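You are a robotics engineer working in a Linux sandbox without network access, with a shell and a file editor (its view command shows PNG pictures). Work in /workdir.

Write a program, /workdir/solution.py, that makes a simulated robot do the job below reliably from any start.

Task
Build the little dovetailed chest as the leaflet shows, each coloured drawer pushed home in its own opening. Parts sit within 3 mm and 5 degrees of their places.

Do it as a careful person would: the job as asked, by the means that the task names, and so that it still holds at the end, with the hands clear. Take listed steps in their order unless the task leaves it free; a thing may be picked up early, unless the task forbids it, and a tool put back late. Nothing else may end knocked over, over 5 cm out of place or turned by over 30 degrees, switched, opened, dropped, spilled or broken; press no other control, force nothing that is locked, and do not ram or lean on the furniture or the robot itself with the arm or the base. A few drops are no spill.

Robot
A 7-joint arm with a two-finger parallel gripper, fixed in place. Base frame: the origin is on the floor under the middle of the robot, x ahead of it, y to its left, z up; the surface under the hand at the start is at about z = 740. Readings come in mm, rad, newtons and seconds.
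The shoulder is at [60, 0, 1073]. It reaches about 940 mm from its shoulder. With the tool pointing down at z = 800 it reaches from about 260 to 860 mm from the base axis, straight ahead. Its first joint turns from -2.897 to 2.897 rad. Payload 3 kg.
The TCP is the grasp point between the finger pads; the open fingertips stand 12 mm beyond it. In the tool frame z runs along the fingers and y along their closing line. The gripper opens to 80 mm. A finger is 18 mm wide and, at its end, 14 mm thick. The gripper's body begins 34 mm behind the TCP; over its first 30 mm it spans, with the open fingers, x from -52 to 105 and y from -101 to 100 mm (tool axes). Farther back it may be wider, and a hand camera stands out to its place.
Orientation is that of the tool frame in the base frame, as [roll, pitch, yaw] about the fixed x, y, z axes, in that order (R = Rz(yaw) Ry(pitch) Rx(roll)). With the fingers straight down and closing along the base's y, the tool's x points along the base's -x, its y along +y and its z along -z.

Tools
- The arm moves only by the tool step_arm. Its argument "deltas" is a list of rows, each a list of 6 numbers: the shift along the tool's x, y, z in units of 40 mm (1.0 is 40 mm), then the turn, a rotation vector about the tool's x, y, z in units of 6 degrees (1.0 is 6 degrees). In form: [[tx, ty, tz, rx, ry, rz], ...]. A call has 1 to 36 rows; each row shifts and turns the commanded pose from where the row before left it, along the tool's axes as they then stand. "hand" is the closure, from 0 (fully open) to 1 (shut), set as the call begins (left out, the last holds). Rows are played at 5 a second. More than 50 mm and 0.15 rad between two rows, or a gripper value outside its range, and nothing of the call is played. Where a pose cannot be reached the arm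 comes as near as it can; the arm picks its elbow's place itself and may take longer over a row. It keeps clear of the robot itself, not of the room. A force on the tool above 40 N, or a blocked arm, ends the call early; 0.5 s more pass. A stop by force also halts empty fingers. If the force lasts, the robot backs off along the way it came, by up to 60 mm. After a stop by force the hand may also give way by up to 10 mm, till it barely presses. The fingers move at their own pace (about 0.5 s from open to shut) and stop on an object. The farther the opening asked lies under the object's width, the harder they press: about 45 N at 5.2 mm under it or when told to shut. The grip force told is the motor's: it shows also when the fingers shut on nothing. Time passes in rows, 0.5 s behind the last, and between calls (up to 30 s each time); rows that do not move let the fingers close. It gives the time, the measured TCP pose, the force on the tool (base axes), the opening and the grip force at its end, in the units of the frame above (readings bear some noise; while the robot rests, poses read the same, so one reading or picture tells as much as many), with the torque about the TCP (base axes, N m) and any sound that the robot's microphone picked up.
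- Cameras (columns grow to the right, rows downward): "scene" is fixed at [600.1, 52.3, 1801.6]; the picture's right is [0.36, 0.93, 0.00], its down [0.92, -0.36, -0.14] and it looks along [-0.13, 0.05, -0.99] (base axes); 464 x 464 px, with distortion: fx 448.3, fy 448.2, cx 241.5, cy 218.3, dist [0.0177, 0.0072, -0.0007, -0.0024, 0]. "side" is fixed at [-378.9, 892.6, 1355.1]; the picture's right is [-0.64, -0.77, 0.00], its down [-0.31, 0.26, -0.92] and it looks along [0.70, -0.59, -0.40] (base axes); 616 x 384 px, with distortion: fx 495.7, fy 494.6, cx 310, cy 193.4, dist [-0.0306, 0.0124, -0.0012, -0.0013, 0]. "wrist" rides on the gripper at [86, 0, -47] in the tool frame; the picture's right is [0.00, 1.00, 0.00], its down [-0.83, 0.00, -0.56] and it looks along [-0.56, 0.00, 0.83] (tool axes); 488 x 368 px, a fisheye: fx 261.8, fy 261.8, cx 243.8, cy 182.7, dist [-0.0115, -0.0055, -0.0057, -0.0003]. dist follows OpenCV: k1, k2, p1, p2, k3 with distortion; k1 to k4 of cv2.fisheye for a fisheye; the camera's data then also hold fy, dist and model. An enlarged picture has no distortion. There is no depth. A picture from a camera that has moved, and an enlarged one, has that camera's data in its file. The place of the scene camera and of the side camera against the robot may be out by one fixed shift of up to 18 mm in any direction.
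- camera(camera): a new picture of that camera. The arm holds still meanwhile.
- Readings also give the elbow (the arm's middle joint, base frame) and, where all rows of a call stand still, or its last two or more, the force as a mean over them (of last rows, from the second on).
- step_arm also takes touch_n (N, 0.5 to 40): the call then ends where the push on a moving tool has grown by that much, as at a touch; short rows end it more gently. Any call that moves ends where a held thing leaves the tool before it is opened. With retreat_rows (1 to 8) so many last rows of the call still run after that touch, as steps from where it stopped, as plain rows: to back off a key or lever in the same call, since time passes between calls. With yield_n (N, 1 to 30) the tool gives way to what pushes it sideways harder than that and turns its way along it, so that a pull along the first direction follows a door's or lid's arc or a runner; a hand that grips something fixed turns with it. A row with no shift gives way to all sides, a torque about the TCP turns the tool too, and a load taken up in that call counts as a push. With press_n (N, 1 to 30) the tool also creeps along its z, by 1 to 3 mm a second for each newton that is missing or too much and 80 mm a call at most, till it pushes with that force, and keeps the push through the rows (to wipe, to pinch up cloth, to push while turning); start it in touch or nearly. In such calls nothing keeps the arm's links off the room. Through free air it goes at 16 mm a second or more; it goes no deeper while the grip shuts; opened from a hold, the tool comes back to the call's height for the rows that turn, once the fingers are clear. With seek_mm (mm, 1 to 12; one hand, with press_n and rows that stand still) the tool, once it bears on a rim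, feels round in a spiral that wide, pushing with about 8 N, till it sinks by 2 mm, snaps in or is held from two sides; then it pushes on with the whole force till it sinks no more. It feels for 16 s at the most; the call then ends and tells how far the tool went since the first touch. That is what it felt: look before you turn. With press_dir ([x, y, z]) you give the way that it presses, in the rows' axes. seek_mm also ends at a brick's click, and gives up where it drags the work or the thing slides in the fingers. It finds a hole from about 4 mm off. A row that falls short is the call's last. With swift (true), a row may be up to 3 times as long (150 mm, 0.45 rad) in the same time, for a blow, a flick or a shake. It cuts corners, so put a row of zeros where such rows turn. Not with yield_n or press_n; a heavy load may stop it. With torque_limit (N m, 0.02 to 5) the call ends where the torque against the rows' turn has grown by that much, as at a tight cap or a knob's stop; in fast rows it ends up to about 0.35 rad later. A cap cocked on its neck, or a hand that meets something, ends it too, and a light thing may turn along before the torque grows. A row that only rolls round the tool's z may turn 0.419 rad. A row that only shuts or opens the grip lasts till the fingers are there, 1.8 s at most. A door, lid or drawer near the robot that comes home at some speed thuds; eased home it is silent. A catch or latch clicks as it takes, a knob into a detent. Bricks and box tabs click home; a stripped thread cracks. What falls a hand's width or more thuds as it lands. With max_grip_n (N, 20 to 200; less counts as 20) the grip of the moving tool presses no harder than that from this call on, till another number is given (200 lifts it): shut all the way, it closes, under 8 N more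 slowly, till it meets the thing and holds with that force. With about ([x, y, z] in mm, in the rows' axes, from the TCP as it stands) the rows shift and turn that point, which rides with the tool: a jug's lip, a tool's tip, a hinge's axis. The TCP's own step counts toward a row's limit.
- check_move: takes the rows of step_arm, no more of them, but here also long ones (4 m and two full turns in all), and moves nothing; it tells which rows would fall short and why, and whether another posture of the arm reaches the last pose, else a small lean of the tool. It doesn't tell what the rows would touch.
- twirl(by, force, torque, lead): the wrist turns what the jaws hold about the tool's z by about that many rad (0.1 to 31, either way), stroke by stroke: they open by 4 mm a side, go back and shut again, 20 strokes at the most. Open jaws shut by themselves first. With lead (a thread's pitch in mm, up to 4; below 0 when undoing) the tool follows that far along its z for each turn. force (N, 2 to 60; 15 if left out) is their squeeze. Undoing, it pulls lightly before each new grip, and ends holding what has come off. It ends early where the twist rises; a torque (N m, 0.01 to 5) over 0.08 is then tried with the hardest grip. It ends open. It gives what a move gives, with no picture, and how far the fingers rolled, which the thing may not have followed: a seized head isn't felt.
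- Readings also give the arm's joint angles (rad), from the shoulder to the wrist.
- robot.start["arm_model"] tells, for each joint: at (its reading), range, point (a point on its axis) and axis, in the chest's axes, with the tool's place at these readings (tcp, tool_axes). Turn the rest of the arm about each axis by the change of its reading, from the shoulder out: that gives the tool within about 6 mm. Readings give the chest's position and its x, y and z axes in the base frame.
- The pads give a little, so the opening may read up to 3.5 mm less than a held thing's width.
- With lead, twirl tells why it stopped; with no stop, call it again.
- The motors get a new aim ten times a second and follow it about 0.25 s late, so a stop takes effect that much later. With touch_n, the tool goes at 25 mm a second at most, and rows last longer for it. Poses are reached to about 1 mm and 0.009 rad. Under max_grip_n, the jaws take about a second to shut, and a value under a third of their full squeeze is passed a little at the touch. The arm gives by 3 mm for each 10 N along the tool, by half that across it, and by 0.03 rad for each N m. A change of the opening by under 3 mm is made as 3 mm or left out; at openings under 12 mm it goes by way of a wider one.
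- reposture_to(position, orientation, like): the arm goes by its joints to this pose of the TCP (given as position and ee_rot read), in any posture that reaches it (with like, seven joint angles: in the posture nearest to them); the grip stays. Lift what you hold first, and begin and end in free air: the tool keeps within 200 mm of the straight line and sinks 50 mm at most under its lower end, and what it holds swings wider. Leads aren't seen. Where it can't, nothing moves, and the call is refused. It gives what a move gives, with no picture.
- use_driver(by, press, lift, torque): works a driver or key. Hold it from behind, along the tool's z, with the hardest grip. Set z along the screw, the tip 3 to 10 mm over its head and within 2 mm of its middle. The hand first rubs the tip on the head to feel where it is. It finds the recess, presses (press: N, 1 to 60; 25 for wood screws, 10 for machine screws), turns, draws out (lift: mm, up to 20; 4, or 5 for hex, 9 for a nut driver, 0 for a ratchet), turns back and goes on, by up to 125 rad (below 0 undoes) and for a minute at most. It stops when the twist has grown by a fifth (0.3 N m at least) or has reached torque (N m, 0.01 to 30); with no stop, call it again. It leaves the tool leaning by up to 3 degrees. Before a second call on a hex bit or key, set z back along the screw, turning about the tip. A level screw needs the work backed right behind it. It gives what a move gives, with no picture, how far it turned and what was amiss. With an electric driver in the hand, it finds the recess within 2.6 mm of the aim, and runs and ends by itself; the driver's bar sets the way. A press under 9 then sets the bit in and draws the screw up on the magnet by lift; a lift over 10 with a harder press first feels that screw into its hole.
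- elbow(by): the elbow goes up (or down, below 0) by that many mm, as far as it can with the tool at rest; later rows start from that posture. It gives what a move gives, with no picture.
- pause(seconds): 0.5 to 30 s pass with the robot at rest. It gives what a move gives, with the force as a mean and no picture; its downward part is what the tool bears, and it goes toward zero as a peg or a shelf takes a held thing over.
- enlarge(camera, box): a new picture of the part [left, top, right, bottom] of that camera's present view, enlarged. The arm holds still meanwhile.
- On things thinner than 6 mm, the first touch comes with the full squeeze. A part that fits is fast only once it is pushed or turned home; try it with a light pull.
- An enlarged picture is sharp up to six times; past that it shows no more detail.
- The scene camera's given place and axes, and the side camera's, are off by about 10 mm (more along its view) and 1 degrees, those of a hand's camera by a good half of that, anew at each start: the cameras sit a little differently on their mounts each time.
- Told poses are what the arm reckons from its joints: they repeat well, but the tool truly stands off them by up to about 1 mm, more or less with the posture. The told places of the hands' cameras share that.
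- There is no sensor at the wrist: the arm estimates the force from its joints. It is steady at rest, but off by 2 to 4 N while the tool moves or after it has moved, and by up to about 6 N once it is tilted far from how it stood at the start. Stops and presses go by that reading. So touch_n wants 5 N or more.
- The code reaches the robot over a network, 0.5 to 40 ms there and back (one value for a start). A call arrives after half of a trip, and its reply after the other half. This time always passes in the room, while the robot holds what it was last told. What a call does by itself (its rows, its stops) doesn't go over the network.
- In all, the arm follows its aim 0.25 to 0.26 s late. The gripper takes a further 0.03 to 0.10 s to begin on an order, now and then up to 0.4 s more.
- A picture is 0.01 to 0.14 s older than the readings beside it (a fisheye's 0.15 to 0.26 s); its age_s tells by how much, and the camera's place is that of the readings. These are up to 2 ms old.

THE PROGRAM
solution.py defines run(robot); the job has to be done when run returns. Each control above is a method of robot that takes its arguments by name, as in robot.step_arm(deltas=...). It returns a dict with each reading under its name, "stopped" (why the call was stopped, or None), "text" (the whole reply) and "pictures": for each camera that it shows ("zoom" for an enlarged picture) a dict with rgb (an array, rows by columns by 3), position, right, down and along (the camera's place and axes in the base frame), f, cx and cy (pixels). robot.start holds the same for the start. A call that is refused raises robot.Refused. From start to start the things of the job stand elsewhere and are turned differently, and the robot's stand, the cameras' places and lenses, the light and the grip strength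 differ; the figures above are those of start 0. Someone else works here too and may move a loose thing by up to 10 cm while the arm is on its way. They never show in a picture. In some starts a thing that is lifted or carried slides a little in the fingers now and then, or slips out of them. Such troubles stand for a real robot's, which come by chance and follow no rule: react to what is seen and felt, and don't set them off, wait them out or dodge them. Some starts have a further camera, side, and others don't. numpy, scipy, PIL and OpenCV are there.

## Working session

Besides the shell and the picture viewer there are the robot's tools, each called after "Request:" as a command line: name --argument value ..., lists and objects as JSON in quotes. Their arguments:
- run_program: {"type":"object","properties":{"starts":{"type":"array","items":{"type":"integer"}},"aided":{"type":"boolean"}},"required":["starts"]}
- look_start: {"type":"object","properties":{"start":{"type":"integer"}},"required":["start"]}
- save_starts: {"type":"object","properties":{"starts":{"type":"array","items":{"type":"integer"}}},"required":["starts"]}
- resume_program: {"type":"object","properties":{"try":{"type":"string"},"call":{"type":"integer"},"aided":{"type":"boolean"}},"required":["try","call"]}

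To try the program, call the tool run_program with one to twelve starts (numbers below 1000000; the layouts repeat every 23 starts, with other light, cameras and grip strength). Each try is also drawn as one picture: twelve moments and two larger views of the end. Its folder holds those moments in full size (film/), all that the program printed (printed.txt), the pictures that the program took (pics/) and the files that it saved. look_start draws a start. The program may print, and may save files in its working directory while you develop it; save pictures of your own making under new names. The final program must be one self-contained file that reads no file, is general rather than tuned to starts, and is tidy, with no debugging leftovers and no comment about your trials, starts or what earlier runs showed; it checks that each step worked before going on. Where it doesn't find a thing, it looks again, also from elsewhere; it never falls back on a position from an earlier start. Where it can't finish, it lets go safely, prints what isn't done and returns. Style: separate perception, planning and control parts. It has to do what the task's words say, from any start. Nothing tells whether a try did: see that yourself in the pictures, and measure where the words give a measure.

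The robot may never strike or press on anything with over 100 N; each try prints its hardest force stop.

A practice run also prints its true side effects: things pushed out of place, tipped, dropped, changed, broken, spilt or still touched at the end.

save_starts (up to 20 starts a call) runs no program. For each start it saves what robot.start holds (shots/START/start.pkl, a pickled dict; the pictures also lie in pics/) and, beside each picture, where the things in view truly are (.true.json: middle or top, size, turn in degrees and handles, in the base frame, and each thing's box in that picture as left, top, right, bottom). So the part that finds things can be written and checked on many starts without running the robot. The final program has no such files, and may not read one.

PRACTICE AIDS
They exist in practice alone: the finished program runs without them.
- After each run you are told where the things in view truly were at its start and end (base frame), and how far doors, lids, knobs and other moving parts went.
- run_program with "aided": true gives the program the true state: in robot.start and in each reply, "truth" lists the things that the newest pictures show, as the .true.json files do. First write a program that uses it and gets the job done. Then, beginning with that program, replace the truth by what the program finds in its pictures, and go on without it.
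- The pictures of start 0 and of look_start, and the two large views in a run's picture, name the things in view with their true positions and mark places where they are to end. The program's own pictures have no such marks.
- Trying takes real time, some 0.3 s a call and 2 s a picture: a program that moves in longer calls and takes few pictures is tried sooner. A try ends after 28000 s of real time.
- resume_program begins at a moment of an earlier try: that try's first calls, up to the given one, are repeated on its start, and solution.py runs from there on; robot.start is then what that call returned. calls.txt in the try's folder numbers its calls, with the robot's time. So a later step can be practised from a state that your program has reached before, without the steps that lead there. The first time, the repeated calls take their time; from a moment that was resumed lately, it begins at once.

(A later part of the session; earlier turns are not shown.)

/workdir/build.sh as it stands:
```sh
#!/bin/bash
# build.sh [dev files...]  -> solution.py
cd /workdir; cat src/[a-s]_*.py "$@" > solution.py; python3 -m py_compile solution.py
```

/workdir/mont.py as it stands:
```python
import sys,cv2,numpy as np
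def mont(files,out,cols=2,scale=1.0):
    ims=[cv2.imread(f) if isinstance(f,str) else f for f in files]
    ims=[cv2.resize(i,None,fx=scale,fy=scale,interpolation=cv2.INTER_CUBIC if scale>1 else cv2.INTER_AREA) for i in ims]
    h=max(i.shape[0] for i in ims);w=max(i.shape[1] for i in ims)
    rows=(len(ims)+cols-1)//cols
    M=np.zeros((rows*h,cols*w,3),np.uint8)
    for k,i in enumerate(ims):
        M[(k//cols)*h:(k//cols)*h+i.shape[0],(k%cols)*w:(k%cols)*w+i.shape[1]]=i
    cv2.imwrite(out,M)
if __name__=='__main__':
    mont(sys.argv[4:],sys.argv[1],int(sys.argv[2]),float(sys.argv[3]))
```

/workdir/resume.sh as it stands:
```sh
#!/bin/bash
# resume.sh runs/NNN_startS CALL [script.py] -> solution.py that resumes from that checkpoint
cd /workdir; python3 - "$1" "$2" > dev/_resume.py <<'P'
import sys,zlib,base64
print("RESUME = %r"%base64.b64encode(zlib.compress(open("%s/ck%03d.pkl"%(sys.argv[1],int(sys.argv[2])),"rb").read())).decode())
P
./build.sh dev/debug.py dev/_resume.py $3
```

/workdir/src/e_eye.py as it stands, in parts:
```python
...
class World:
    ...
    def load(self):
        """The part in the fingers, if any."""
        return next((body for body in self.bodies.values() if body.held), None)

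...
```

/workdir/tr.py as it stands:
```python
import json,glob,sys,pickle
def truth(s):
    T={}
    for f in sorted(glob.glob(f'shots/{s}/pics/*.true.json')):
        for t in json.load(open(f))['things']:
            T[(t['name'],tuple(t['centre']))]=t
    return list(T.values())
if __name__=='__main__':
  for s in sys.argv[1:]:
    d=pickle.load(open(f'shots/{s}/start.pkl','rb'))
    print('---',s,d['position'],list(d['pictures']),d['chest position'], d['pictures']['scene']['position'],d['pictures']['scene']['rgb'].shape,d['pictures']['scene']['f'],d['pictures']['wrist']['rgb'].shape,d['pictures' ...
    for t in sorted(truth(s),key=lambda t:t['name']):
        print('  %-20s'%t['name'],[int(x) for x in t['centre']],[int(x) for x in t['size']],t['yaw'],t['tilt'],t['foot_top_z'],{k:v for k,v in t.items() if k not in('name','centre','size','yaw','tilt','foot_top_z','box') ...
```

```bash
cd /workdir && cat src/k_control.py src/m_scout.py src/p_job.py
```

```text
# ======================================================================================
# Control
# ======================================================================================

class Trouble(Exception):
    """A step did not go as planned."""


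class Arm:
    """Moves the tool through poses given in the base frame, and works the fingers."""

    def __init__(self, robot):
        self.robot, self.at_rest = robot, True
        self._note(robot.start)

    def _note(self, reply):
        self.pose = frame(reply["position"])
        self.pose[:3, :3] = Rotation.from_euler("xyz", reply["ee_rot"]).as_matrix()
        self.joints = np.array(reply["joint angles"], float)
        self.force = np.array(reply["contact_force"], float)
        self.gap, self.stopped = reply["finger_gap"], reply["stopped"]

    def glide(self, poses, step=48.0, rest=0, **options):
        """Go through the poses in rows of `step` mm at most; False if the robot stopped early."""
        rows, at = [], self.pose
        for goal in poses:
            distance, angle = gap_between(at, goal)
            count, start = int(np.ceil(max(distance / step, angle / 8.4) - 0.01)), at
            for k in range(count):
                following = blend(start, goal, (k + 1) / count)
                six = twist(inv(at) @ following)
                rows.append([*(six[:3] / 40).tolist(), *(np.degrees(six[3:]) / 6).tolist()])
                at = following
        rows += [[0.0] * 6] * (rest if rows else max(rest, 1))
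        for first in range(0, len(rows), 36):
            self._note(self.robot.step_arm(deltas=rows[first:first + 36], **options))
            if self.stopped:
                break
        self.at_rest = rest >= 2 and not self.stopped
        return not self.stopped

    def reach(self, poses, **options):
        """As `glide`, but it is trouble if the tool does not arrive."""
        if not (self.glide(poses, **options) and self.is_at(poses[-1])):
            raise Trouble(self.stopped or "the arm fell short")

    def is_at(self, goal):
        distance, angle = gap_between(self.pose, goal)
        return distance < 4 and angle < 2.5

    def steady(self):
        if not self.at_rest:
            self.glide([], rest=2)

    def repose(self, goal, joints):
        self._note(self.robot.reposture_to(
            position=goal[:3, 3].tolist(), like=joints.tolist(),
            orientation=Rotation.from_matrix(goal[:3, :3]).as_euler("xyz").tolist()))
        self.at_rest = False

    def fingers(self, gap):
        self.glide([], hand=float(np.clip(1 - gap / 80, 0, 1)))

    def line_up(self, goal, way, tip, tolerance=0.15, tries=6):
        """Come to `goal` along `way` till the point `tip` (tool frame) is in line; gives the miss.

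        The joints ignore very small steps, so each correction is made in a short run-up.
        """
        for _ in range(tries):
            error = moved(self.pose, tip) - moved(goal, tip)
            miss = np.linalg.norm(error - np.outer(error @ way, way), axis=1).max()
            if miss < tolerance and abs(error @ way).max() < 1.0:
                break
            self.glide([frame(-4 * way) @ goal, frame(-2 * way) @ goal, goal], 6.0)
        return miss


class Mover:
    """Takes the hand, and what it holds, through the air."""

    def __init__(self, arm, planner):
        self.arm, self.planner = arm, planner

    def travel(self, goal):
        arm = self.arm
        for _ in range(3):
            way = self.planner.route(arm.pose, arm.joints, goal, arm.gap)
            if way is None:
                raise Trouble("there is no free way")
            if not arm.glide(way, rest=2):
                raise Trouble(arm.stopped)
            if arm.is_at(goal):
                return
            log("fell short", gap_between(arm.pose, goal), arm.joints)  #dev
            self.untangle()
        raise Trouble("the arm fell short")

    def untangle(self):
        """Bring the arm back to its usual posture, high over the bench."""
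        arm, kinematics = self.arm, self.planner.arm
        bearing = kinematics.bearing(arm.pose[:3, 3])
        home = shift(*kinematics.shoulder[:2], 0) @ rz(bearing) @ shift(450, 0, TABLE + 400) @ tool_down(45)
        arm.glide([lifted(arm.pose, max(0.0, home[2, 3] - arm.pose[2, 3]))])
        arm.repose(home, kinematics.posture(home))


# ======================================================================================
# Looking round
# ======================================================================================

SEARCH_ORDER = ("leaflet", "base", "top", *DRAWERS, "right side", "left side", "shelf", "back",
                "divider", "carcase board", "drawer board")
SEEN = 0.5
STATIONS = ((-36, 560), (-18, 680), (0, 560), (18, 680), (36, 560))


def extent(body):
    return moved(body.pose, body.shape.corners)


class Scout:
    """Moves the camera about to find things and keeps the world up to date."""

    def __init__(self, robot, mover, eye, world):
        self.mover, self.eye, self.world = mover, eye, world
        self.arm, self.planner = mover.arm, mover.planner
        self.shoulder = self.planner.arm.shoulder
        scene = robot.start["pictures"]["scene"]
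        origin, along = np.array(scene["position"]), np.array(scene["along"])
        self.middle = self.planner.arm.bearing(origin + along * (TABLE - origin[2]) / along[2])

    def overview(self, stations):
        """Wide views from high up, at these bearings (from the bench's middle) and reaches."""
        start = self.planner.arm.bearing(self.arm.pose[:3, 3]) - self.middle
        views = []
        for bearing, reach in sorted(stations, reverse=bool(start > 0)):
            self.mover.travel(shift(*self.shoulder[:2], 0) @ rz(self.middle + bearing)
                              @ shift(reach, 0, TABLE + 405) @ tool_down(0, -15))
            views.append(self.eye.window(np.array([0.0, -0.2]), 0.68))
        return views

    def find(self, names, views, centre, reach):
        """Search the views for these things, each in what the others leave unexplained."""
        world = self.world
        for name in names:
            world.bodies.pop(name, None)
        clues = self.eye.clues(views)
        for name in names:
            for clue in clues:
                clue.cover([body for body in world.bodies.values() if not body.name.endswith("board")])
            body = Body(name, PARTS[name][0] if name in PARTS else FIXTURES[name], np.eye(4))
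            poses, scores = sweep(body, clues, centre, reach, [np.eye(4)])
            log("find", name, scores[:3], poses[:1, :3, 3])  #dev
            if len(poses):
                world.set_loose(body, poses[0])
                world.bodies[name] = body

    def survey(self):
        """Find everything on the bench, and how the camera sits on the hand."""
        world = self.world
        self.arm.glide([lifted(self.arm.pose, max(0.0, TABLE + 360 - self.arm.pose[2, 3]))])
        views = self.overview(STATIONS)
        self.eye.tint = bench_tint(views)
        centre = moved(shift(*self.shoulder[:2], 0) @ rz(self.middle), (560, 0, TABLE))
        self.find(SEARCH_ORDER[:2], views, centre, 520)
        base = world["base"]
        radial = self.planner.arm.bearing(base.pose[:3, 3])
        near = [self.look_at(base, [radial + yaw], 230, 25) for yaw in (-90, 0, 90, 180)]
        if not calibrate(self.eye, world, near):
            raise Trouble("the base was not made out")
        self.find([name for name in SEARCH_ORDER if name != "base"], views, centre, 640)
        parts = [body for body in world.others(base) if body.name in PARTS]
        fit_edges(views, parts, (), (4, 3, 2, 2))
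        for body in parts:
            world.set_loose(body, body.pose)
            if body.shape in (SIDE, BACK, DIVIDER):
                world.add_rack(body)
        show("survey", views, world.others())  #dev
        show("calib", near, [base])  #dev

    def look_at(self, body, yaws, distance=190, margin=14):
        """Go to where the camera looks at the body along one of the yaws, and take a view."""
        tool = self.planner.viewpoint(body.pose[:3, 3], yaws, distance, self.eye.mount.local, self.arm.gap)
        if tool is None:
            raise Trouble(f"there is no place to look at the {body.name} from")
        self.mover.travel(tool)
        return self.eye.look(extent(body), margin)

    def easy_first(self, body, yaws):
        """The yaws in the order of how little the wrist has to turn for them."""
        radial = self.planner.arm.bearing(body.pose[:3, 3])
        present = -np.degrees(self.arm.joints[6])
        return sorted(yaws, key=lambda yaw: abs(wrapped(yaw - radial - 45) + 45 - present))

    def locate(self, body):
        """Look closely at a loose body and correct its pose; gives the views."""
        broad = heading(body.pose[:, 0 if body.shape in (SIDE, DIVIDER, SHELF) else 1])
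        views = []
        for facing in ((0,), (180,)) if body.shape is SIDE else ((0, 180),):
            yaws = [broad + way + slant for way in facing for slant in (25, -25, 50, -50)]
            views.append(self.look_at(body, self.easy_first(body, yaws)))
            others = self.world.others(body)
            best_fit(body, guesses_near(body, views, self.eye, others, 5), views, others, self.world)
            lead = tell_apart(body, views, others, self.world)
            log("locate", body.name, support(body, views[-1:], others), lead, six(body.pose))  #dev
            show("locate " + body.name, views[-1:], [body])  #dev
            if support(body, views[-1:], others) < SEEN:
                raise Trouble(f"the {body.name} is not where it was")
        return views


# ======================================================================================
# The job
# ======================================================================================

NEAR = 3.0
PROBE = 2.6
PUSH_PROBE = 7.0
HOPS = [(0, 0)] + [(radius * np.cos(angle), radius * np.sin(angle))
                   for radius, count in ((0.5, 4), (0.9, 8))
                   for angle in np.arange(count) * 2 * np.pi / count]


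class Builder:
    """Fits the parts one by one, looking before and after each step."""

    def __init__(self, robot):
        self.arm, self.world = Arm(robot), World()
        self.planner = Planner(Kinematics(robot.start), self.world)
        self.eye = Eye(robot, self.arm)
        self.mover = Mover(self.arm, self.planner)
        self.scout = Scout(robot, self.mover, self.eye, self.world)

    # ---------------------------------------------------------------- picking and placing

    def grip(self, body, grasp, view):
        """Close the fingers on the body from the place of the view."""
        tool = view.told(body.pose @ grasp.tool)
        self.arm.reach([backed(tool, 24)], step=24)
        self.arm.reach([tool], step=6, touch_n=10)
        self.arm.fingers(0)
        log("grip", body.name, self.arm.gap, self.arm.force, six(inv(tool) @ self.arm.pose))  #dev
        if not grasp.width - 4.5 < self.arm.gap < grasp.width + 1.5:
            self.let_go(grasp)
            raise Trouble(f"the fingers missed the {body.name}")

    def let_go(self, grasp):
        self.arm.fingers(grasp.opening)
        self.arm.glide([backed(self.arm.pose)], step=15, rest=2)

    def pick(self, body, grasp, views):
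        self.arm.fingers(grasp.opening)
        self.mover.travel(backed(body.pose @ grasp.tool))
        view, others = self.eye.look(extent(body)), self.world.others(body)
        before = body.pose  #dev
        fit_edges([*views, view], [body], others)
        log("hover", body.name, support(body, [view], others), six(inv(before) @ body.pose), six(inv(view.tool.prior) @ view.tool.local))  #dev
        show("hover " + body.name, [view], [body])  #dev
        if support(body, [view], others) < SEEN:
            raise Trouble(f"the {body.name} is not where it was")
        self.grip(body, grasp, view)
        self.world.set_held(body, inv(grasp.tool))
        self.arm.reach([lifted(self.arm.pose, 30)], step=10)

    def set_down(self, body, grasp, pose):
        """Stand the held body on the bench."""
        self.mover.travel(lifted(pose @ inv(body.pose), STANDOFF))
        view = self.eye.look(moved(self.arm.pose @ body.pose, body.shape.corners))
        fit_edges([view], [body], self.world.others())
        log("set down", support(body, [view]), six(body.parent.local))  #dev
        tool = pose @ inv(body.pose)
        self.arm.reach([lifted(tool, 5)], step=10)
        self.arm.glide([lifted(tool, -1.5)], step=2, rest=1)
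        self.world.set_loose(body, self.arm.pose @ body.pose)
        self.let_go(grasp)

    # ---------------------------------------------------------------- inserting

    def watch_chest(self, view, spans=(6, 4, 3, 2, 2)):
        """Correct the poses of the chest and of the held part by a view."""
        world, load = self.world, self.world.load
        bodies = world.chest + ([load] if load else [])
        world.set_loose(world["base"], on_bench(BASE, world["base"].pose))
        fit_edges([view], bodies, world.others(*bodies), spans)
        log("watch", *[(b.name, support(b, [view], bodies)) for b in bodies], "base", six(world["base"].pose), "grip", six(load.parent.local) if load else "")  #dev
        show("watch", [view], bodies)  #dev

    def aim(self, body):
        """Look at the held part and the chest; gives the part's place and the view."""
        shape, seat = PARTS[body.name]
        joint, base = JOINTS[shape], self.world["base"]
        mouth = moved(base.pose @ joint.out(joint.depth), seat[:3, 3] + joint.tips)
        view = self.eye.look(np.vstack([mouth, moved(self.arm.pose @ body.pose, shape.corners)]), 15)
        self.watch_chest(view)
        return view

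    def tool_for(self, body, view, out, aside=(0, 0, 0)):
        """The tool pose that holds the part `out` mm from home, and so far aside."""
        place = frame(aside) @ JOINTS[body.shape].out(out) @ seat_of(body.name, self.world)
        return view.told(self.world["base"].pose @ place @ inv(body.pose))

    def offset(self, body, view):
        """Where the held part's leading tips are, from their places, in the base's frame."""
        seat = seat_of(body.name, self.world)
        tips = moved(inv(seat), seat[:3, 3] + JOINTS[body.shape].tips)
        return moved(inv(self.world["base"].pose) @ view.pose_of(body), tips) - moved(seat, tips)

    def enter(self, body):
        """Bring the held part's leading edge into its joint."""
        arm, joint, seat = self.arm, JOINTS[body.shape], PARTS[body.name][1]
        view = self.aim(body)
        for hop in HOPS:
            way = self.world["base"].pose[:3, :3] @ joint.way
            tips = moved(body.pose @ inv(seat), seat[:3, 3] + joint.tips)
            aside = (*hop, 0) if joint.way == DOWN else (hop[0], 0, hop[1])
            for _ in range(4):
                goal = self.tool_for(body, view, joint.depth + NEAR, aside)
                arm.reach([frame(-4 * way) @ goal, frame(-2 * way) @ goal, goal], step=10)
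                miss = arm.line_up(goal, way, tips)
                view = self.aim(body)
                error = self.offset(body, view) - aside + (joint.depth + NEAR) * np.array(joint.way)
                log("lined", hop, miss, error.ravel())  #dev
                if abs(error * (1 - abs(np.array(joint.way)))).max() < 0.22:
                    break
            probe = PROBE if joint.way == DOWN else PUSH_PROBE
            start = arm.pose
            goal = frame((NEAR + probe - (error @ joint.way).mean()) * way) @ start
            arm.glide([goal], step=2.0, rest=2)
            short = (goal - arm.pose)[:3, 3] @ way
            view = self.aim(body)
            left = -(self.offset(body, view) @ joint.way).min()
            log("probe", short, arm.force, "left", left - joint.depth, self.offset(body, view).ravel())  #dev
            if left < joint.depth - probe / 2:
                return view
            arm.glide([start], step=4.0)
        raise Trouble(f"the {body.name} does not go in")

    def slide_home(self, body, view, short):
        """Move the entered part on till it is `short` mm from home."""
        arm, joint = self.arm, JOINTS[body.shape]
        for _ in range(8):
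            left = -(self.offset(body, view) @ joint.way).mean() - short
            log("slide", left, self.offset(body, view).ravel(), arm.force)  #dev
            if left < 0.5:
                return
            arm.glide([self.tool_for(body, view, short + max(left - 40, -0.8))], step=4.0, rest=2, touch_n=12)
            view = self.aim(body)
        raise Trouble(f"the {body.name} does not go home")

    def insert(self, body, grasp):
        joint, short = JOINTS[body.shape], release_gap(body.name, grasp)
        seat = self.world["base"].pose @ joint.out(joint.depth + STANDOFF) @ PARTS[body.name][1]
        self.mover.travel(seat @ inv(body.pose))
        self.slide_home(body, self.enter(body), short)
        self.world.set_seated(body)
        body.expect(joint.out(short) @ body.local, UNSURE)
        self.let_go(grasp)
        self.inspect(body)

    def inspect(self, body):
        """Look at a part that sits in the chest; gives how far its worst corner is from its place."""
        body.expect(body.local, UNSURE)
        view = self.eye.look(np.vstack([extent(part) for part in self.world.chest]), 5)
        self.watch_chest(view)
        log("inspect", body.name, *[(b.name, six(inv(PARTS[b.name][1]) @ b.local)) for b in self.world.chest[1:]])  #dev
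        error = np.linalg.norm(moved(body.local, body.shape.corners) - moved(PARTS[body.name][1], body.shape.corners), axis=1).max()
        body.expect(body.local, SEATED)
        return error

    def push_home(self, body):
        """Push a drawer in by its knob."""
        world, arm = self.world, self.arm
        base, seat = world["base"], PARTS[body.name][1]
        tool = self.planner.push_for(body.name, base.pose, world.others(*world.chest))
        if tool is None:
            raise Trouble(f"the {body.name} drawer cannot be reached")
        out = seat[1, 3] - body.local[1, 3]
        arm.fingers(0)
        self.mover.travel(base.pose @ shift(0, -out - 10, 0) @ tool)
        self.inspect(body)
        arm.glide([base.pose @ shift(0, 1.5, 0) @ tool], step=4.0, rest=1, touch_n=15)
        log("pushed", arm.force, six(inv(base.pose @ tool) @ arm.pose))  #dev
        arm.glide([base.pose @ shift(0, -25, 0) @ tool, base.pose @ shift(0, -45, 30) @ tool], step=20, rest=2)
        body.local = seat
        self.inspect(body)

    # ---------------------------------------------------------------- moving the chest

    def move_chest(self, way):
        """Slide the chest along the bench by a part that sits in it."""
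        world, planner, arm = self.world, self.planner, self.arm
        base = world["base"]
        while way:
            handle = world["top"] if world["top"].parent is base else world.chest[1]
            obstacles = world.others(*world.chest)
            best, count = None, 0
            for grasp in grasps_of(handle.shape):
                if count == len(way) or grasp.cost > 2:
                    break
                if planner.can_pick(handle, grasp, world.others(handle)):
                    tools = [pose @ handle.local @ grasp.tool for pose in way]
                    reached = planner.run_length(tools, grasp.opening, obstacles)
                    best, count = (grasp, reached) if reached > count else (best, count)
            log("move chest", len(way), count)  #dev
            if count < min(2, len(way)):
                raise Trouble("the chest cannot be moved")
            arm.fingers(best.opening)
            self.mover.travel(backed(handle.pose @ best.tool))
            view = self.eye.look(np.vstack([extent(part) for part in world.chest]), 5)
            self.watch_chest(view)
            self.grip(handle, best, view)
            hold = inv(base.pose) @ arm.pose
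            arm.glide([lifted(pose @ hold, 0.8) for pose in way[:count]], rest=1)
            log("moved", arm.force, arm.joints)  #dev
            world.set_loose(base, on_bench(BASE, arm.pose @ inv(hold)))
            self.let_go(best)
            self.inspect(handle)
            way = way[count - 1:] if count < len(way) else []

    # ---------------------------------------------------------------- the steps

    def fit(self, name):
        body = self.world[name]
        views = self.scout.locate(body)
        grasp = self.planner.grasp_for(body, self.arm.joints)
        if grasp is None:
            grasp, pose = self.planner.staging_for(body)
            if grasp is None:
                raise Trouble(f"the {name} cannot be gripped")
            self.pick(body, grasp, views)
            self.set_down(body, grasp, pose)
            return self.fit(name)
        log("grasp", name, grasp.cost, grasp.tool[:3, 3], tilt_of(grasp.tool))  #dev
        self.pick(body, grasp, views)
        self.insert(body, grasp)
        if name in DRAWERS:
            self.push_home(body)

    def name_sides(self):
        """The sides are alike; which is the right one follows from the way up that it stands."""
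        sides = [self.world["right side"], self.world["left side"]]
        for side in sides:
            self.scout.locate(side)
        sides.sort(key=lambda side: -side.pose[2, 2])
        for side, name in zip(sides, ("right side", "left side")):
            side.name, self.world.bodies[name] = name, side

    def build(self):
        world = self.world
        if not world.bodies:
            self.scout.survey()
            self.name_sides()
        while True:
            checkpoint(self)  #dev
            todo = [name for name in PARTS if world[name] not in world.chest]
            if not todo:
                break
            if len(world.chest) == 2:
                way = self.planner.way_to_site(todo)
                log("site", way and six(way[-1]))  #dev
                if way:
                    self.move_chest(way)
                    checkpoint(self)  #dev
            self.fit(todo[0])


def run(robot):
    Builder(robot).build()
```

```bash
cd /workdir && cat dev/debug.py dev/lib.py dev/t6.py dev/s_fine.py
```

```text
# ---------------- development hooks ----------------
import pickle, time, traceback, base64, zlib
np.set_printoptions(precision=2, suppress=True, linewidth=200)
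DEV = {"calls": 0, "t": 0.0, "n": 0, "views": [], "cpu": time.process_time(), "truth": {}}


def _fmt(x):
    if isinstance(x, (float, np.floating)):
        return "%.2f" % x
    if isinstance(x, (tuple, list)):
        return "(" + " ".join(_fmt(y) for y in x) + ")"
    return str(x)


def log(*args):
    with open("log.txt", "a") as f:
        print("[%d %.0fs]" % (DEV["calls"], DEV["t"]), *[_fmt(a) for a in args], file=f)


def six(pose):
    t = twist(pose)
    return np.r_[t[:3], np.degrees(t[3:])]


def overlay(view, bodies, others=(), k=2):
    im = cv2.resize(np.clip(view.image, 0, 255).astype(np.uint8)[..., ::-1], None, fx=k, fy=k, interpolation=cv2.INTER_CUBIC)
    for b in bodies:
        if not isinstance(b.shape, Shape):
            continue
        P = view.pose_of(b); c = view.open_edges(b.shape, P)
        c = c[view.shows(moved(P, b.shape.edge_points[c]), [o for o in (*bodies, *others) if o is not b])]
        if not len(c):
            continue
        pts, px, al = view.lines(b.shape, P, c); o, s, n = view.nearest_edges(px, al, 2, np.full(len(c), 4.))
        for u, oo, ss in zip(px, o, s):
            cv2.circle(im, tuple(((u * k + (k - 1) / 2) * 16).astype(int)), 14, (0, 255, 0) if ss > .3 and abs(oo) < 1 else (255, 0, 255), -1, cv2.LINE_AA, 4)
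    return im


def show(tag, views, bodies):
    t = time.process_time()
    ims = [overlay(v, bodies) for v in views]
    h = max(i.shape[0] for i in ims)
    im = np.hstack([cv2.copyMakeBorder(i, 0, h - i.shape[0], 0, 0, 0) for i in ims])
    DEV["n"] += 1
    cv2.imwrite("o%03d_%s.jpg" % (DEV["calls"], tag.replace(" ", "_")), im, [1, 88])


class Counted:
    def __init__(self, robot):
        self._robot, self.start, self.Refused = robot, robot.start, robot.Refused

    def __getattr__(self, name):
        def call(**kw):
            DEV["calls"] += 1
            r = getattr(self._robot, name)(**kw)
            DEV["t"] = r.get("t", DEV["t"])
            if r.get("stopped"):
                log("STOPPED", name, r["stopped"], r.get("contact_force"))
            snd = [l for l in r["text"].splitlines() if "sound" in l.lower() or "heard" in l.lower()]
            if snd:
                log("SOUND", snd)
            if name == "enlarge":
                DEV["zoom"] = r["pictures"]["zoom"]
            if "truth" in r:
                DEV["truth"] = r["truth"]
            return r
        return call


_window = Eye.window


def _logged_window(self, middle, half):
    v = _window(self, middle, half)
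    v.call = DEV["calls"]
    z = DEV["zoom"]
    if DEV.get("builder"):
        st = snapshot(DEV["builder"]); del st["start"]
        st.update(tool=self.arm.pose, gap=self.arm.gap, png=cv2.imencode(".png", z["rgb"][..., ::-1])[1], lens={k: z[k] for k in ("f", "cx", "cy")})
        pickle.dump(st, open("v%03d.pkl" % v.call, "wb"))
    return v


Eye.window = _logged_window


def snapshot(builder):
    w = builder.world
    return {"bodies": [(b.name, b.local, b.prior, b.spread, b.held, None if b.parent is None else "base" if not b.held else b.parent.local) for b in w.bodies.values()],
          "racks": [(r.shape.low, r.shape.high, r.pose) for r in w.racks], "mount": (builder.eye.mount.local, builder.eye.mount.prior), "tint": builder.eye.tint,
          "start": DEV.get("start"), "calls": DEV["calls"]}


def checkpoint(builder):
    log("checkpoint", [b.name for b in builder.world.chest])
    pickle.dump(snapshot(builder), open("ck%03d.pkl" % DEV["calls"], "wb"))


def restore(builder, st):
    w = builder.world
    for name, local, prior, spread, held, parent in st["bodies"]:
        b = w.bodies[name] = Body(name, PARTS[name][0] if name in PARTS else FIXTURES[name], local)
        b.prior, b.spread, b.held = prior, spread, held
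    for name, local, prior, spread, held, parent in st["bodies"]:
        if held:
            w.set_held(w[name], local); w[name].parent.local = parent
        elif parent is not None:
            w[name].parent = w["base"]
    for lo, hi, pose in st["racks"]:
        w.racks.append(Body("rack", Volume([block(lo[0], hi[0], lo[1], hi[1], lo[2], hi[2])]), pose))
    builder.eye.mount.local, builder.eye.mount.prior = st["mount"]
    builder.eye.tint = st["tint"]


RESUME = None
SCRIPT = None


def run(robot):
    robot = Counted(robot)
    st = pickle.loads(zlib.decompress(base64.b64decode(RESUME))) if RESUME else None
    now = robot.start
    if st:
        DEV["calls"] = st["calls"]; robot.start = st["start"]
    first = robot.start
    DEV["start"] = {k: v for k, v in first.items() if k != "pictures"}
    DEV["start"]["pictures"] = {n: {**p, "rgb": np.zeros_like(p["rgb"])} for n, p in first["pictures"].items()}
    b = DEV["builder"] = Builder(robot)
    if st:
        restore(b, st); b.arm._note(now); b.arm.at_rest = False
    try:
        SCRIPT(b) if SCRIPT else b.build()
    except Exception:
        log(traceback.format_exc()); print(traceback.format_exc()[-300:])
    log("cpu", time.process_time() - DEV["cpu"])
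import glob,sys,pickle,json,time
sys.path.insert(0,'/workdir')
for _f in sorted(glob.glob('/workdir/src/[a-s]_*.py')):
    exec(compile(open(_f).read(),_f,'exec'))
from tr import truth
from mont import mont
np.set_printoptions(precision=2,suppress=True,linewidth=170)
def start_of(s): return pickle.load(open(f'/workdir/shots/{s}/start.pkl','rb'))
NAMES={'chest base':'base','chest back panel':'back','chest divider':'divider','chest shelf':'shelf','chest top':'top','red brad drawer':'red','yellow brad drawer':'yellow','blue brad drawer':'blue','green brad drawer':'green','chest leaflet':'leaflet'}
def true_bodies(things):
    out={}
    for t in things:
        n=NAMES.get(t['name'],t['name']);P=shift(*t['centre'])@rz(t['yaw'])
        if n=='chest side':
            n='left side' if t['tilt']>90 else 'right side'
            if t['tilt']>90: P=P@rx(180)
        if n=='carcase board': P[2,3]=745.5
        out[n]=Body(n,PARTS[n][0] if n in PARTS else FIXTURES[n],P);out[n].tilt=t['tilt']%180
    return out
def told_mount(pic,tool):
    C=frame(pic['position']);C[:3,:3]=Rotation.from_matrix(np.array([pic['right'],pic['down'],pic['along']]).T).as_matrix()
    return inv(tool)@C
def survey_of(s):
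    st,L=pickle.load(open(glob.glob(f'/workdir/runs/01[23]_start{s}/survey.pkl')[0],'rb'))
    m=Node(told_mount(L[0][1],L[0][0]),(5,5,5,.7,.7,.7))
    return st,[View(z,P,80,m) for P,z in L],m
SURVEYS=list(range(18))+[19,21]
def overlay(view,bodies,others=(),k=2):
    im=cv2.resize(np.clip(view.image,0,255).astype(np.uint8)[...,::-1],None,fx=k,fy=k,interpolation=cv2.INTER_CUBIC)
    for b in bodies:
        P=view.pose_of(b);c=view.open_edges(b.shape,P);c=c[view.shows(moved(P,b.shape.edge_points[c]),[o for o in (*bodies,*others) if o is not b])]
        if not len(c): continue
        pts,px,al=view.lines(b.shape,P,c);o,s,n=view.nearest_edges(px,al,2,np.full(len(c),4.))
        for u,oo,ss in zip(px,o,s): cv2.circle(im,tuple(((u*k+(k-1)/2)*16).astype(int)),10,(0,255,0) if ss>.3 and abs(oo)<1 else (255,0,255),-1,cv2.LINE_AA,4)
    return im
def plan_view(bodies,K,extra=(),k=.6):
    im=np.full((int(1000*k),int(1500*k),3),255,np.uint8)
    px=lambda p:(np.c_[750-p[:,1],1000-p[:,0]]*k).astype(np.int32)
    cv2.circle(im,tuple(px(K.shoulder[None])[0]),8,(0,0,0),-1)
    col={'red':(0,0,255),'yellow':(0,200,255),'blue':(255,0,0),'green':(0,160,0)}
    for b in bodies:
        for so in b.shape.solids: cv2.polylines(im,[cv2.convexHull(px(moved(b.pose,so.corners)))],True,col.get(b.name,(90,90,90)),1)
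        cv2.putText(im,b.name[:5],tuple(px(b.pose[None,:3,3])[0]),0,.35,(0,0,0))
    for v,P in extra:
        for so in v.solids: cv2.polylines(im,[cv2.convexHull(px(moved(P,so.corners)))],True,(255,0,255),1)
    return im
_src=open('/workdir/dev/debug.py').read()
exec(_src[:_src.index('class Counted')]+_src[_src.index('def snapshot'):_src.index('RESUME = None')])
def log(*a): print(*[_fmt(x) for x in a])
def show(*a): pass
class Stub: pass
def load_view(run,call):
    st=pickle.load(open(f'/workdir/runs/{run}/v{call:03d}.pkl','rb'));b=Stub();b.world=World();b.eye=Eye.__new__(Eye);b.eye.mount=Node(np.eye(4),(5,5,5,.7,.7,.7));restore(b,st)
    v=View({**st['lens'],'rgb':cv2.imdecode(st['png'],1)[...,::-1]},st['tool'],round(st['gap']),b.eye.mount);v.call=call
    return v,b.world,b.eye
def calls_of(run): return sorted(int(f.split('/v')[-1][:-4]) for f in glob.glob(f'/workdir/runs/{run}/v[0-9]*.pkl'))
exec(open('/workdir/dev/lib.py').read())
exec(open('/workdir/dev/debug.py').read())
import os;os.chdir('/workdir')
D=pickle.load(open('dev/worlds.pkl','rb'))
for s in map(int,sys.argv[1:]):
    K=Kinematics(start_of(s));w=World()
    for n,P in D[s].items(): w.bodies[n]=Body(n,PARTS[n][0] if n in PARTS else FIXTURES[n],P)
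    for n in ('right side','left side','back','divider'): w.add_rack(w[n])
    pl=Planner(K,w);t=time.time()
    g={n:pl.grasp_for(w[n],K.home) for n in ('right side','left side')}
    first=min(g,key=lambda n:g[n].cost if g[n] else 99)
    w.set_seated(w[first]);names=[n for n in PARTS if n not in('base',first)]
    way=pl.way_to_site(names);b=w['base'].pose;t=time.time()-t
    if way is None: print(s,'NO SITE',t);continue
    site=way[-1] if way else b
    w['base'].local=site;cs=[]
    for n in names:
        x=pl.grasp_for(w[n],K.home)
        if x is None:
            t1=time.time();g1,P=pl.staging_for(w[n]);cs.append('stage%.0fs'%(time.time()-t1) if g1 else 'FAIL')
        else: cs.append(round(float(x.cost),1))
        w.set_seated(w[n])
    print(s,{n[0]:x and x.cost for n,x in g.items()},'%.0fs'%t,'shift',(site-b)[:2,3],'turn',round(wrapped(heading(site[:,0])-heading(b[:,0]))),'n',len(way),'backdir',round(wrapped(heading(site[:,1])-K.bearing(site[:3,3]))),'r',round(np.linalg.norm(site[:2,3]-K.shoulder[:2])),cs,flush=True)


def SCRIPT(b):
    arm = b.arm
    rnd = np.random.default_rng(0)
    C = [arm.pose]; out = [(arm.pose, arm.pose, arm.joints)]
    def go(poses, rest=0):
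        rows = []
        for p in poses:
            s = twist(inv(C[0]) @ p); rows.append([*(s[:3] / 40), *(np.degrees(s[3:]) / 6)]); C[0] = p
        arm._note(b.arm.robot.step_arm(deltas=rows + [[0.0] * 6] * rest))
        out.append((poses[-1], arm.pose, arm.joints))
    p0 = arm.pose
    goal = shift(500, 100, 1000) @ tool_down(70, 18)
    go([blend(p0, goal, k / 12) for k in range(1, 13)], 2)
    for axis in range(6):
        for k in range(1, 15):
            d = np.zeros(6); d[axis] = k * (0.2 if axis < 3 else np.radians(0.1))
            go([about(goal[:3, 3], untwist(d)) @ goal])
        go([goal])
    for k in range(40):
        go([goal @ frame(rnd.normal(size=3) * 1.5, rnd.normal(size=3) * 0.01)])
    pickle.dump(out, open("fine.pkl", "wb"))
```

View /workdir/start0/pics/000_scene.png

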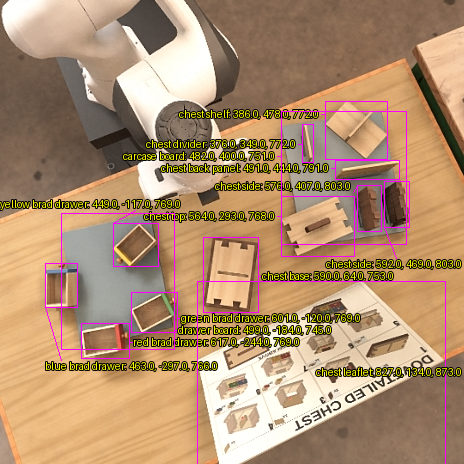

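```bash
cd /workdir && git add -A src dev/*.py build.sh resume.sh >/dev/null 2>&1; git commit -qm "wip" ; cat > dev/t10.py <<'E'
exec(open('/workdir/dev/lib.py').read())
D=pickle.load(open('runs/018_start0/fine.pkl','rb'))
g=D[1][0]
for i,(c,m,j) in enumerate(D):
    if i==0: continue
    def b(P): return np.r_[P[:3,3]-g[:3,3],np.degrees(Rotation.from_matrix(P[:3,:3]@g[:3,:3].T).as_rotvec())]
    print(i,b(c),b(m),'|',b(m)-b(c))
E
python3 dev/t10.py | sed -n '1,48p;90,135p'
```

```text
1 [0. 0. 0. 0. 0. 0.] [-0.1   0.3  -0.6  -0.08 -0.18  0.04] | [-0.1   0.3  -0.6  -0.08 -0.18  0.04]
2 [ 0.2  0.   0.   0.  -0.   0. ] [-0.1   0.2  -0.6  -0.08 -0.18 -0.07] | [-0.3   0.2  -0.6  -0.08 -0.18 -0.07]
3 [ 0.4  0.   0.   0.  -0.   0. ] [-0.1   0.2  -0.6  -0.08 -0.18 -0.07] | [-0.5   0.2  -0.6  -0.08 -0.18 -0.07]
4 [ 0.6  0.   0.   0.  -0.   0. ] [-0.1   0.2  -0.6  -0.08 -0.18 -0.07] | [-0.7   0.2  -0.6  -0.08 -0.18 -0.07]
5 [ 0.8  0.   0.   0.  -0.   0. ] [-0.1   0.2  -0.6  -0.08 -0.18 -0.07] | [-0.9   0.2  -0.6  -0.08 -0.18 -0.07]
6 [ 1.  0.  0.  0. -0.  0.] [ 1.1  -0.2  -0.8  -0.08 -0.18 -0.07] | [ 0.1  -0.2  -0.8  -0.08 -0.18 -0.07]
7 [ 1.2  0.   0.   0.  -0.   0. ] [ 1.1  -0.2  -0.8  -0.08 -0.18 -0.07] | [-0.1  -0.2  -0.8  -0.08 -0.18 -0.07]
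8 [ 1.4  0.   0.   0.  -0.   0. ] [ 1.2   0.4  -0.1  -0.08 -0.18 -0.07] | [-0.2   0.4  -0.1  -0.08 -0.18 -0.07]
9 [ 1.6  0.   0.   0.  -0.   0. ] [ 1.2   0.3  -0.2  -0.08 -0.18 -0.07] | [-0.4   0.3  -0.2  -0.08 -0.18 -0.07]
10 [ 1.8  0.   0.   0.  -0.   0. ] [ 1.2   0.3  -0.2  -0.08 -0.18 -0.07] | [-0.6   0.3  -0.2  -0.08 -0.18 -0.07]
11 [ 2.  0.  0.  0. -0.  0.] [ 2.1  -0.2  -0.2  -0.08 -0.18 -0.07] | [ 0.1  -0.2  -0.2  -0.08 -0.18 -0.07]
12 [ 2.2  0.   0.   0.  -0.   0. ] [ 2.   -0.2  -0.2  -0.08 -0.18 -0.07] | [-0.2  -0.2  -0.2  -0.08 -0.18 -0.07]
13 [ 2.4  0.   0.   0.  -0.   0. ] [ 2.5   0.9   0.1  -0.08 -0.18 -0.07] | [ 0.1   0.9   0.1  -0.08 -0.18 -0.07]
14 [ 2.6  0.   0.   0.  -0.   0. ] [ 2.5   0.8   0.1  -0.08 -0.18 -0.07] | [-0.1   0.8   0.1  -0.08 -0.18 -0.07]
15 [ 2.8  0.   0.   0.  -0.   0. ] [ 2.5   0.8   0.1  -0.08 -0.18 -0.07] | [-0.3   0.8   0.1  -0.08 -0.18 -0.07]
16 [ 0.  0.  0.  0. -0.  0.] [ 0.1   0.8  -0.2  -0.08 -0.18 -0.07] | [ 0.1   0.8  -0.2  -0.08 -0.18 -0.07]
17 [ 0.   0.2  0.   0.  -0.   0. ] [ 0.3   0.8  -0.2  -0.08 -0.18 -0.07] | [ 0.3   0.6  -0.2  -0.08 -0.18 -0.07]
18 [ 0.   0.4  0.   0.  -0.   0. ] [ 0.2   0.8  -0.2  -0.08 -0.18 -0.07] | [ 0.2   0.4  -0.2  -0.08 -0.18 -0.07]
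19 [ 0.   0.6  0.   0.  -0.   0. ] [ 0.2   0.8  -0.2  -0.08 -0.18 -0.07] | [ 0.2   0.2  -0.2  -0.08 -0.18 -0.07]
20 [ 0.   0.8  0.   0.  -0.   0. ] [ 0.6   1.6   0.   -0.08 -0.18 -0.07] | [ 0.6   0.8   0.   -0.08 -0.18 -0.07]
21 [ 0.  1.  0.  0. -0.  0.] [ 0.6   1.6   0.   -0.08 -0.18 -0.07] | [ 0.6   0.6   0.   -0.08 -0.18 -0.07]
22 [ 0.   1.2  0.   0.  -0.   0. ] [ 0.1   1.7  -0.2  -0.08 -0.18 -0.07] | [ 0.1   0.5  -0.2  -0.08 -0.18 -0.07]
23 [ 0.   1.4  0.   0.  -0.   0. ] [ 0.1   1.7  -0.2  -0.08 -0.18 -0.07] | [ 0.1   0.3  -0.2  -0.08 -0.18 -0.07]
24 [ 0.   1.6  0.   0.  -0.   0. ] [ 0.1   1.7  -0.2  -0.08 -0.18 -0.07] | [ 0.1   0.1  -0.2  -0.08 -0.18 -0.07]
25 [ 0.   1.8  0.   0.  -0.   0. ] [ 0.4   2.7  -0.3  -0.08 -0.18 -0.07] | [ 0.4   0.9  -0.3  -0.08 -0.18 -0.07]
26 [ 0.  2.  0.  0. -0.  0.] [ 0.4   2.7  -0.3  -0.08 -0.18 -0.07] | [ 0.4   0.7  -0.3  -0.08 -0.18 -0.07]
27 [ 0.   2.2  0.   0.  -0.   0. ] [ 0.4   2.7  -0.3  -0.08 -0.18 -0.07] | [ 0.4   0.5  -0.3  -0.08 -0.18 -0.07]
28 [ 0.   2.4  0.   0.  -0.   0. ] [ 0.4   2.7  -0.3  -0.08 -0.18 -0.07] | [ 0.4   0.3  -0.3  -0.08 -0.18 -0.07]
29 [ 0.   2.6  0.   0.  -0.   0. ] [ 0.    3.6  -0.2  -0.08 -0.18 -0.07] | [ 0.    1.   -0.2  -0.08 -0.18 -0.07]
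30 [ 0.   2.8  0.   0.  -0.   0. ] [ 0.    3.6  -0.3  -0.08 -0.18 -0.07] | [ 0.    0.8  -0.3  -0.08 -0.18 -0.07]
31 [ 0.  0.  0.  0. -0.  0.] [ 0.3   1.2  -0.5  -0.08 -0.18 -0.07] | [ 0.3   1.2  -0.5  -0.08 -0.18 -0.07]
32 [ 0.   0.   0.2  0.  -0.   0. ] [ 0.3   1.3  -0.6  -0.08 -0.18 -0.07] | [ 0.3   1.3  -0.8  -0.08 -0.18 -0.07]
33 [ 0.   0.   0.4  0.  -0.   0. ] [ 0.3   1.3  -0.5  -0.08 -0.18 -0.07] | [ 0.3   1.3  -0.9  -0.08 -0.18 -0.07]
34 [ 0.   0.   0.6  0.  -0.   0. ] [ 0.3   1.3  -0.5  -0.08 -0.18 -0.07] | [ 0.3   1.3  -1.1  -0.08 -0.18 -0.07]
35 [ 0.   0.   0.8  0.  -0.   0. ] [ 0.3   1.1   0.6  -0.08 -0.18 -0.07] | [ 0.3   1.1  -0.2  -0.08 -0.18 -0.07]
36 [ 0.  0.  1.  0. -0.  0.] [ 0.3   1.2   0.6  -0.08 -0.18 -0.07] | [ 0.3   1.2  -0.4  -0.08 -0.18 -0.07]
37 [ 0.   0.   1.2  0.  -0.   0. ] [ 0.3   1.2   0.6  -0.08 -0.18 -0.07] | [ 0.3   1.2  -0.6  -0.08 -0.18 -0.07]
38 [ 0.   0.   1.4  0.  -0.   0. ] [ 0.3   1.2   0.6  -0.08 -0.18 -0.07] | [ 0.3   1.2  -0.8  -0.08 -0.18 -0.07]
39 [ 0.   0.   1.6  0.  -0.   0. ] [ 0.4   1.1   1.8  -0.08 -0.18 -0.07] | [ 0.4   1.1   0.2  -0.08 -0.18 -0.07]
40 [ 0.   0.   1.8  0.  -0.   0. ] [ 0.4   1.2   1.8  -0.08 -0.18 -0.07] | [ 0.4   1.2   0.   -0.08 -0.18 -0.07]
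41 [ 0.  0.  2.  0. -0.  0.] [ 0.4   1.2   1.8  -0.08 -0.18 -0.07] | [ 0.4   1.2  -0.2  -0.08 -0.18 -0.07]
42 [ 0.   0.   2.2  0.  -0.   0. ] [ 0.4   1.2   1.8  -0.08 -0.18 -0.07] | [ 0.4   1.2  -0.4  -0.08 -0.18 -0.07]
43 [ 0.   0.   2.4  0.  -0.   0. ] [ 0.4   1.2   1.8  -0.08 -0.18 -0.07] | [ 0.4   1.2  -0.6  -0.08 -0.18 -0.07]
44 [ 0.   0.   2.6  0.  -0.   0. ] [ 0.5   1.1   2.8  -0.08 -0.18 -0.07] | [ 0.5   1.1   0.2  -0.08 -0.18 -0.07]
45 [ 0.   0.   2.8  0.  -0.   0. ] [ 0.5   1.2   2.8  -0.08 -0.18 -0.07] | [ 0.5   1.2   0.   -0.08 -0.18 -0.07]
46 [ 0.  0.  0.  0. -0.  0.] [ 0.3   1.2  -0.3  -0.08 -0.18  0.04] | [ 0.3   1.2  -0.3  -0.08 -0.18  0.04]
47 [ 0.   0.   0.   0.1 -0.   0. ] [ 0.3   1.2  -0.2  -0.08 -0.18 -0.07] | [ 0.3   1.2  -0.2  -0.18 -0.18 -0.07]
48 [ 0.   0.   0.   0.2 -0.   0. ] [ 0.3   1.2  -0.2  -0.08 -0.18 -0.07] | [ 0.3   1.2  -0.2  -0.28 -0.18 -0.07]
90 [ 0.   0.   0.   0.  -0.   1.4] [ 0.1   1.4   0.3   0.11 -0.    1.49] | [ 0.1   1.4   0.3   0.11 -0.    0.09]
91 [ 0.  0.  0.  0. -0.  0.] [ 0.2   1.4   0.2   0.11 -0.02  0.11] | [ 0.2   1.4   0.2   0.11 -0.02  0.11]
92 [ 0.23  0.04 -0.97  0.29 -0.1  -0.22] [ 0.1   1.4  -1.    0.11 -0.02  0.11] | [-0.13  1.36 -0.03 -0.18  0.08  0.33]
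93 [-2.08 -1.57  0.4   0.57  0.53  0.2 ] [-1.5  -0.1   0.1   0.26  0.4   0.03] | [ 0.58  1.47 -0.3  -0.31 -0.13 -0.17]
94 [1.25 2.46 2.86 0.41 0.22 0.3 ] [1.4  4.   3.1  0.15 0.44 0.03] | [ 0.15  1.54  0.24 -0.26  0.23 -0.27]
95 [-1.69 -0.07 -0.01  0.12 -0.77 -0.43] [-1.6   1.5  -0.5  -0.01 -1.01 -0.44] | [ 0.09  1.57 -0.49 -0.14 -0.24 -0.  ]
96 [-0.69 -1.49  0.64  0.43  0.42  0.04] [-1.1   0.1   0.    0.42  0.34  0.15] | [-0.41  1.59 -0.64 -0.01 -0.07  0.1 ]
97 [ 0.76  1.18  0.7  -0.19 -0.18 -0.29] [ 1.3   2.3   0.3  -0.15 -0.39 -0.26] | [ 0.54  1.12 -0.4   0.04 -0.21  0.03]
98 [ 0.63  1.15 -0.82  0.49 -0.76 -1.09] [ 1.1   2.6  -0.9   0.33 -0.56 -1.23] | [ 0.47  1.45 -0.08 -0.16  0.19 -0.14]
99 [-1.72 -1.29 -1.   -0.61  0.77 -1.01] [-1.3   0.   -1.   -0.68  0.99 -1.17] | [ 0.42  1.29  0.   -0.07  0.22 -0.15]
100 [-2.68 -1.58 -1.34  0.27  0.73 -0.14] [-2.9  -0.1  -1.6   0.19  0.54 -0.22] | [-0.22  1.48 -0.26 -0.08 -0.18 -0.08]
101 [ 0.14  2.12 -0.02  0.47 -0.7   0.24] [-0.1   3.7  -0.5   0.36 -0.51  0.27] | [-0.24  1.58 -0.48 -0.11  0.19  0.04]
102 [ 2.14  0.74 -2.28 -0.1   0.28  0.23] [ 2.4   2.7  -2.6  -0.32  0.32  0.4 ] | [ 0.26  1.96 -0.32 -0.22  0.05  0.17]
103 [-2.53 -1.17 -1.64  0.42  1.25  0.02] [-2.    0.7  -1.4   0.13  1.21  0.26] | [ 0.53  1.87  0.24 -0.3  -0.04  0.24]
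104 [ 0.67 -0.87 -3.06  0.66  0.7  -0.28] [ 0.9   1.4  -3.5   0.46  0.62 -0.22] | [ 0.23  2.27 -0.44 -0.2  -0.08  0.05]
105 [-2.82  1.04 -0.29  0.26  0.07  0.71] [-2.7   2.4  -0.8   0.24  0.01  0.77] | [ 0.12  1.36 -0.51 -0.02 -0.06  0.06]
106 [-0.17  2.29 -0.24  0.27 -0.53 -1.15] [-0.3   4.4  -0.9   0.06 -0.46 -1.12] | [-0.13  2.11 -0.66 -0.21  0.07  0.03]
107 [-2.15  1.    0.75  0.07  0.6  -0.43] [-2.2   2.1   0.3  -0.04  0.75 -0.59] | [-0.05  1.1  -0.45 -0.1   0.15 -0.16]
108 [ 0.53 -1.1   1.84  0.05  0.98 -0.29] [ 0.6   0.2   1.5  -0.04  0.75 -0.59] | [ 0.07  1.3  -0.34 -0.09 -0.23 -0.3 ]
109 [ 1.73  0.05 -1.17  0.66  0.62 -0.11] [ 1.4   1.6  -1.1   0.37  0.54 -0.09] | [-0.33  1.55  0.07 -0.29 -0.08  0.02]
110 [ 0.46  2.96  1.87  0.03 -0.04 -0.13] [ 1.    4.6   1.6   0.24  0.01 -0.04] | [ 0.54  1.64 -0.27  0.2   0.04  0.09]
111 [ 0.96 -0.7  -2.35 -0.52 -0.01 -0.76] [ 1.1   0.8  -2.7  -0.38 -0.18 -0.62] | [ 0.14  1.5  -0.35  0.14 -0.17  0.14]
112 [-1.56 -0.59 -0.47  0.29  0.58  0.67] [-1.8   1.   -0.1   0.36  0.37  0.83] | [-0.24  1.59  0.37  0.07 -0.21  0.16]
113 [0.24 1.79 1.47 0.77 0.37 0.04] [ 0.1   3.6   0.9   0.8   0.21 -0.08] | [-0.14  1.81 -0.57  0.03 -0.16 -0.12]
114 [-2.04  0.19 -0.15 -0.88 -0.07 -0.81] [-2.4   2.   -0.5  -0.99 -0.02 -0.81] | [-0.36  1.81 -0.35 -0.11  0.05  0.  ]
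115 [-0.52  3.95  0.61 -0.26 -0.08 -0.28] [-0.7   6.2  -0.3  -0.51 -0.2  -0.35] | [-0.18  2.25 -0.91 -0.25 -0.12 -0.07]
116 [ 0.05 -1.44  2.56  0.52  0.08 -0.57] [-0.1   0.2   2.2   0.24  0.01 -0.27] | [-0.15  1.64 -0.36 -0.28 -0.07  0.3 ]
117 [-0.11  0.06  1.35  0.01  0.01  0.9 ] [0.3  1.3  1.3  0.13 0.05 0.77] | [ 0.41  1.24 -0.05  0.12  0.03 -0.13]
118 [-0.19 -0.97  1.55  0.15  1.28  0.59] [0.2  0.4  1.2  0.1  1.16 0.64] | [ 0.39  1.37 -0.35 -0.05 -0.12  0.05]
119 [ 0.88  1.38 -2.35 -0.13 -0.2   0.82] [ 0.4   2.8  -2.6  -0.51 -0.2   0.79] | [-0.48  1.42 -0.25 -0.38  0.   -0.03]
120 [-1.93 -1.27 -2.29 -0.48  0.22 -0.21] [-1.7   0.2  -2.4  -0.25  0.18 -0.38] | [ 0.23  1.47 -0.11  0.23 -0.03 -0.17]
121 [-0.32 -1.54  1.82  0.84 -0.95 -0.05] [-0.1  -0.4   1.4   0.71 -1.04 -0.37] | [ 0.22  1.14 -0.42 -0.13 -0.1  -0.32]
122 [ 1.67  0.01 -0.78  0.3   0.1  -0.25] [ 1.7   2.4  -0.8   0.13  0.05 -0.27] | [ 0.03  2.39 -0.02 -0.18 -0.06 -0.02]
123 [-1.67  1.5  -0.28  1.06 -0.36  0.8 ] [-1.3   3.1  -0.8   1.11 -0.43  0.78] | [ 0.37  1.6  -0.52  0.06 -0.08 -0.01]
124 [-0.5  -1.61 -0.1   0.35 -1.19  0.03] [ 0.   -0.1  -0.5   0.28 -1.23  0.21] | [ 0.5   1.51 -0.4  -0.07 -0.04  0.18]
125 [-0.7   0.65  1.17  1.02  0.12 -0.29] [-0.9   2.    0.7   0.85  0.19 -0.14] | [-0.2   1.35 -0.47 -0.17  0.06  0.15]
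126 [ 0.3  -1.25 -0.61  0.58  0.8  -0.52] [ 0.3   0.6  -0.7   0.54  0.82 -0.61] | [-0.    1.85 -0.09 -0.04  0.02 -0.09]
127 [-3.45  0.66  1.06  0.03 -0.24 -0.41] [-3.2   2.7   0.    0.18 -0.16 -0.61] | [ 0.25  2.04 -1.06  0.14  0.08 -0.2 ]
128 [ 0.66 -0.66  1.24 -0.65 -1.92  0.56] [ 1.    1.1   0.9  -0.56 -1.92  0.72] | [ 0.34  1.76 -0.34  0.09  0.    0.16]
129 [-0.72  1.    1.01 -0.8  -0.53 -0.16] [-0.9   2.2   0.8  -1.14 -0.61 -0.2 ] | [-0.18  1.2  -0.21 -0.34 -0.08 -0.04]
130 [ 1.54 -0.19  1.22 -0.28  1.25 -0.61] [ 1.5   1.3   0.6  -0.42  1.18 -0.68] | [-0.04  1.49 -0.62 -0.15 -0.07 -0.07]
131 [ 2.    0.31  3.11  1.78 -0.31  0.79] [ 1.4   1.9   2.9   1.75 -0.53  0.82] | [-0.6   1.59 -0.21 -0.04 -0.23  0.03]bash: git: command not found
```

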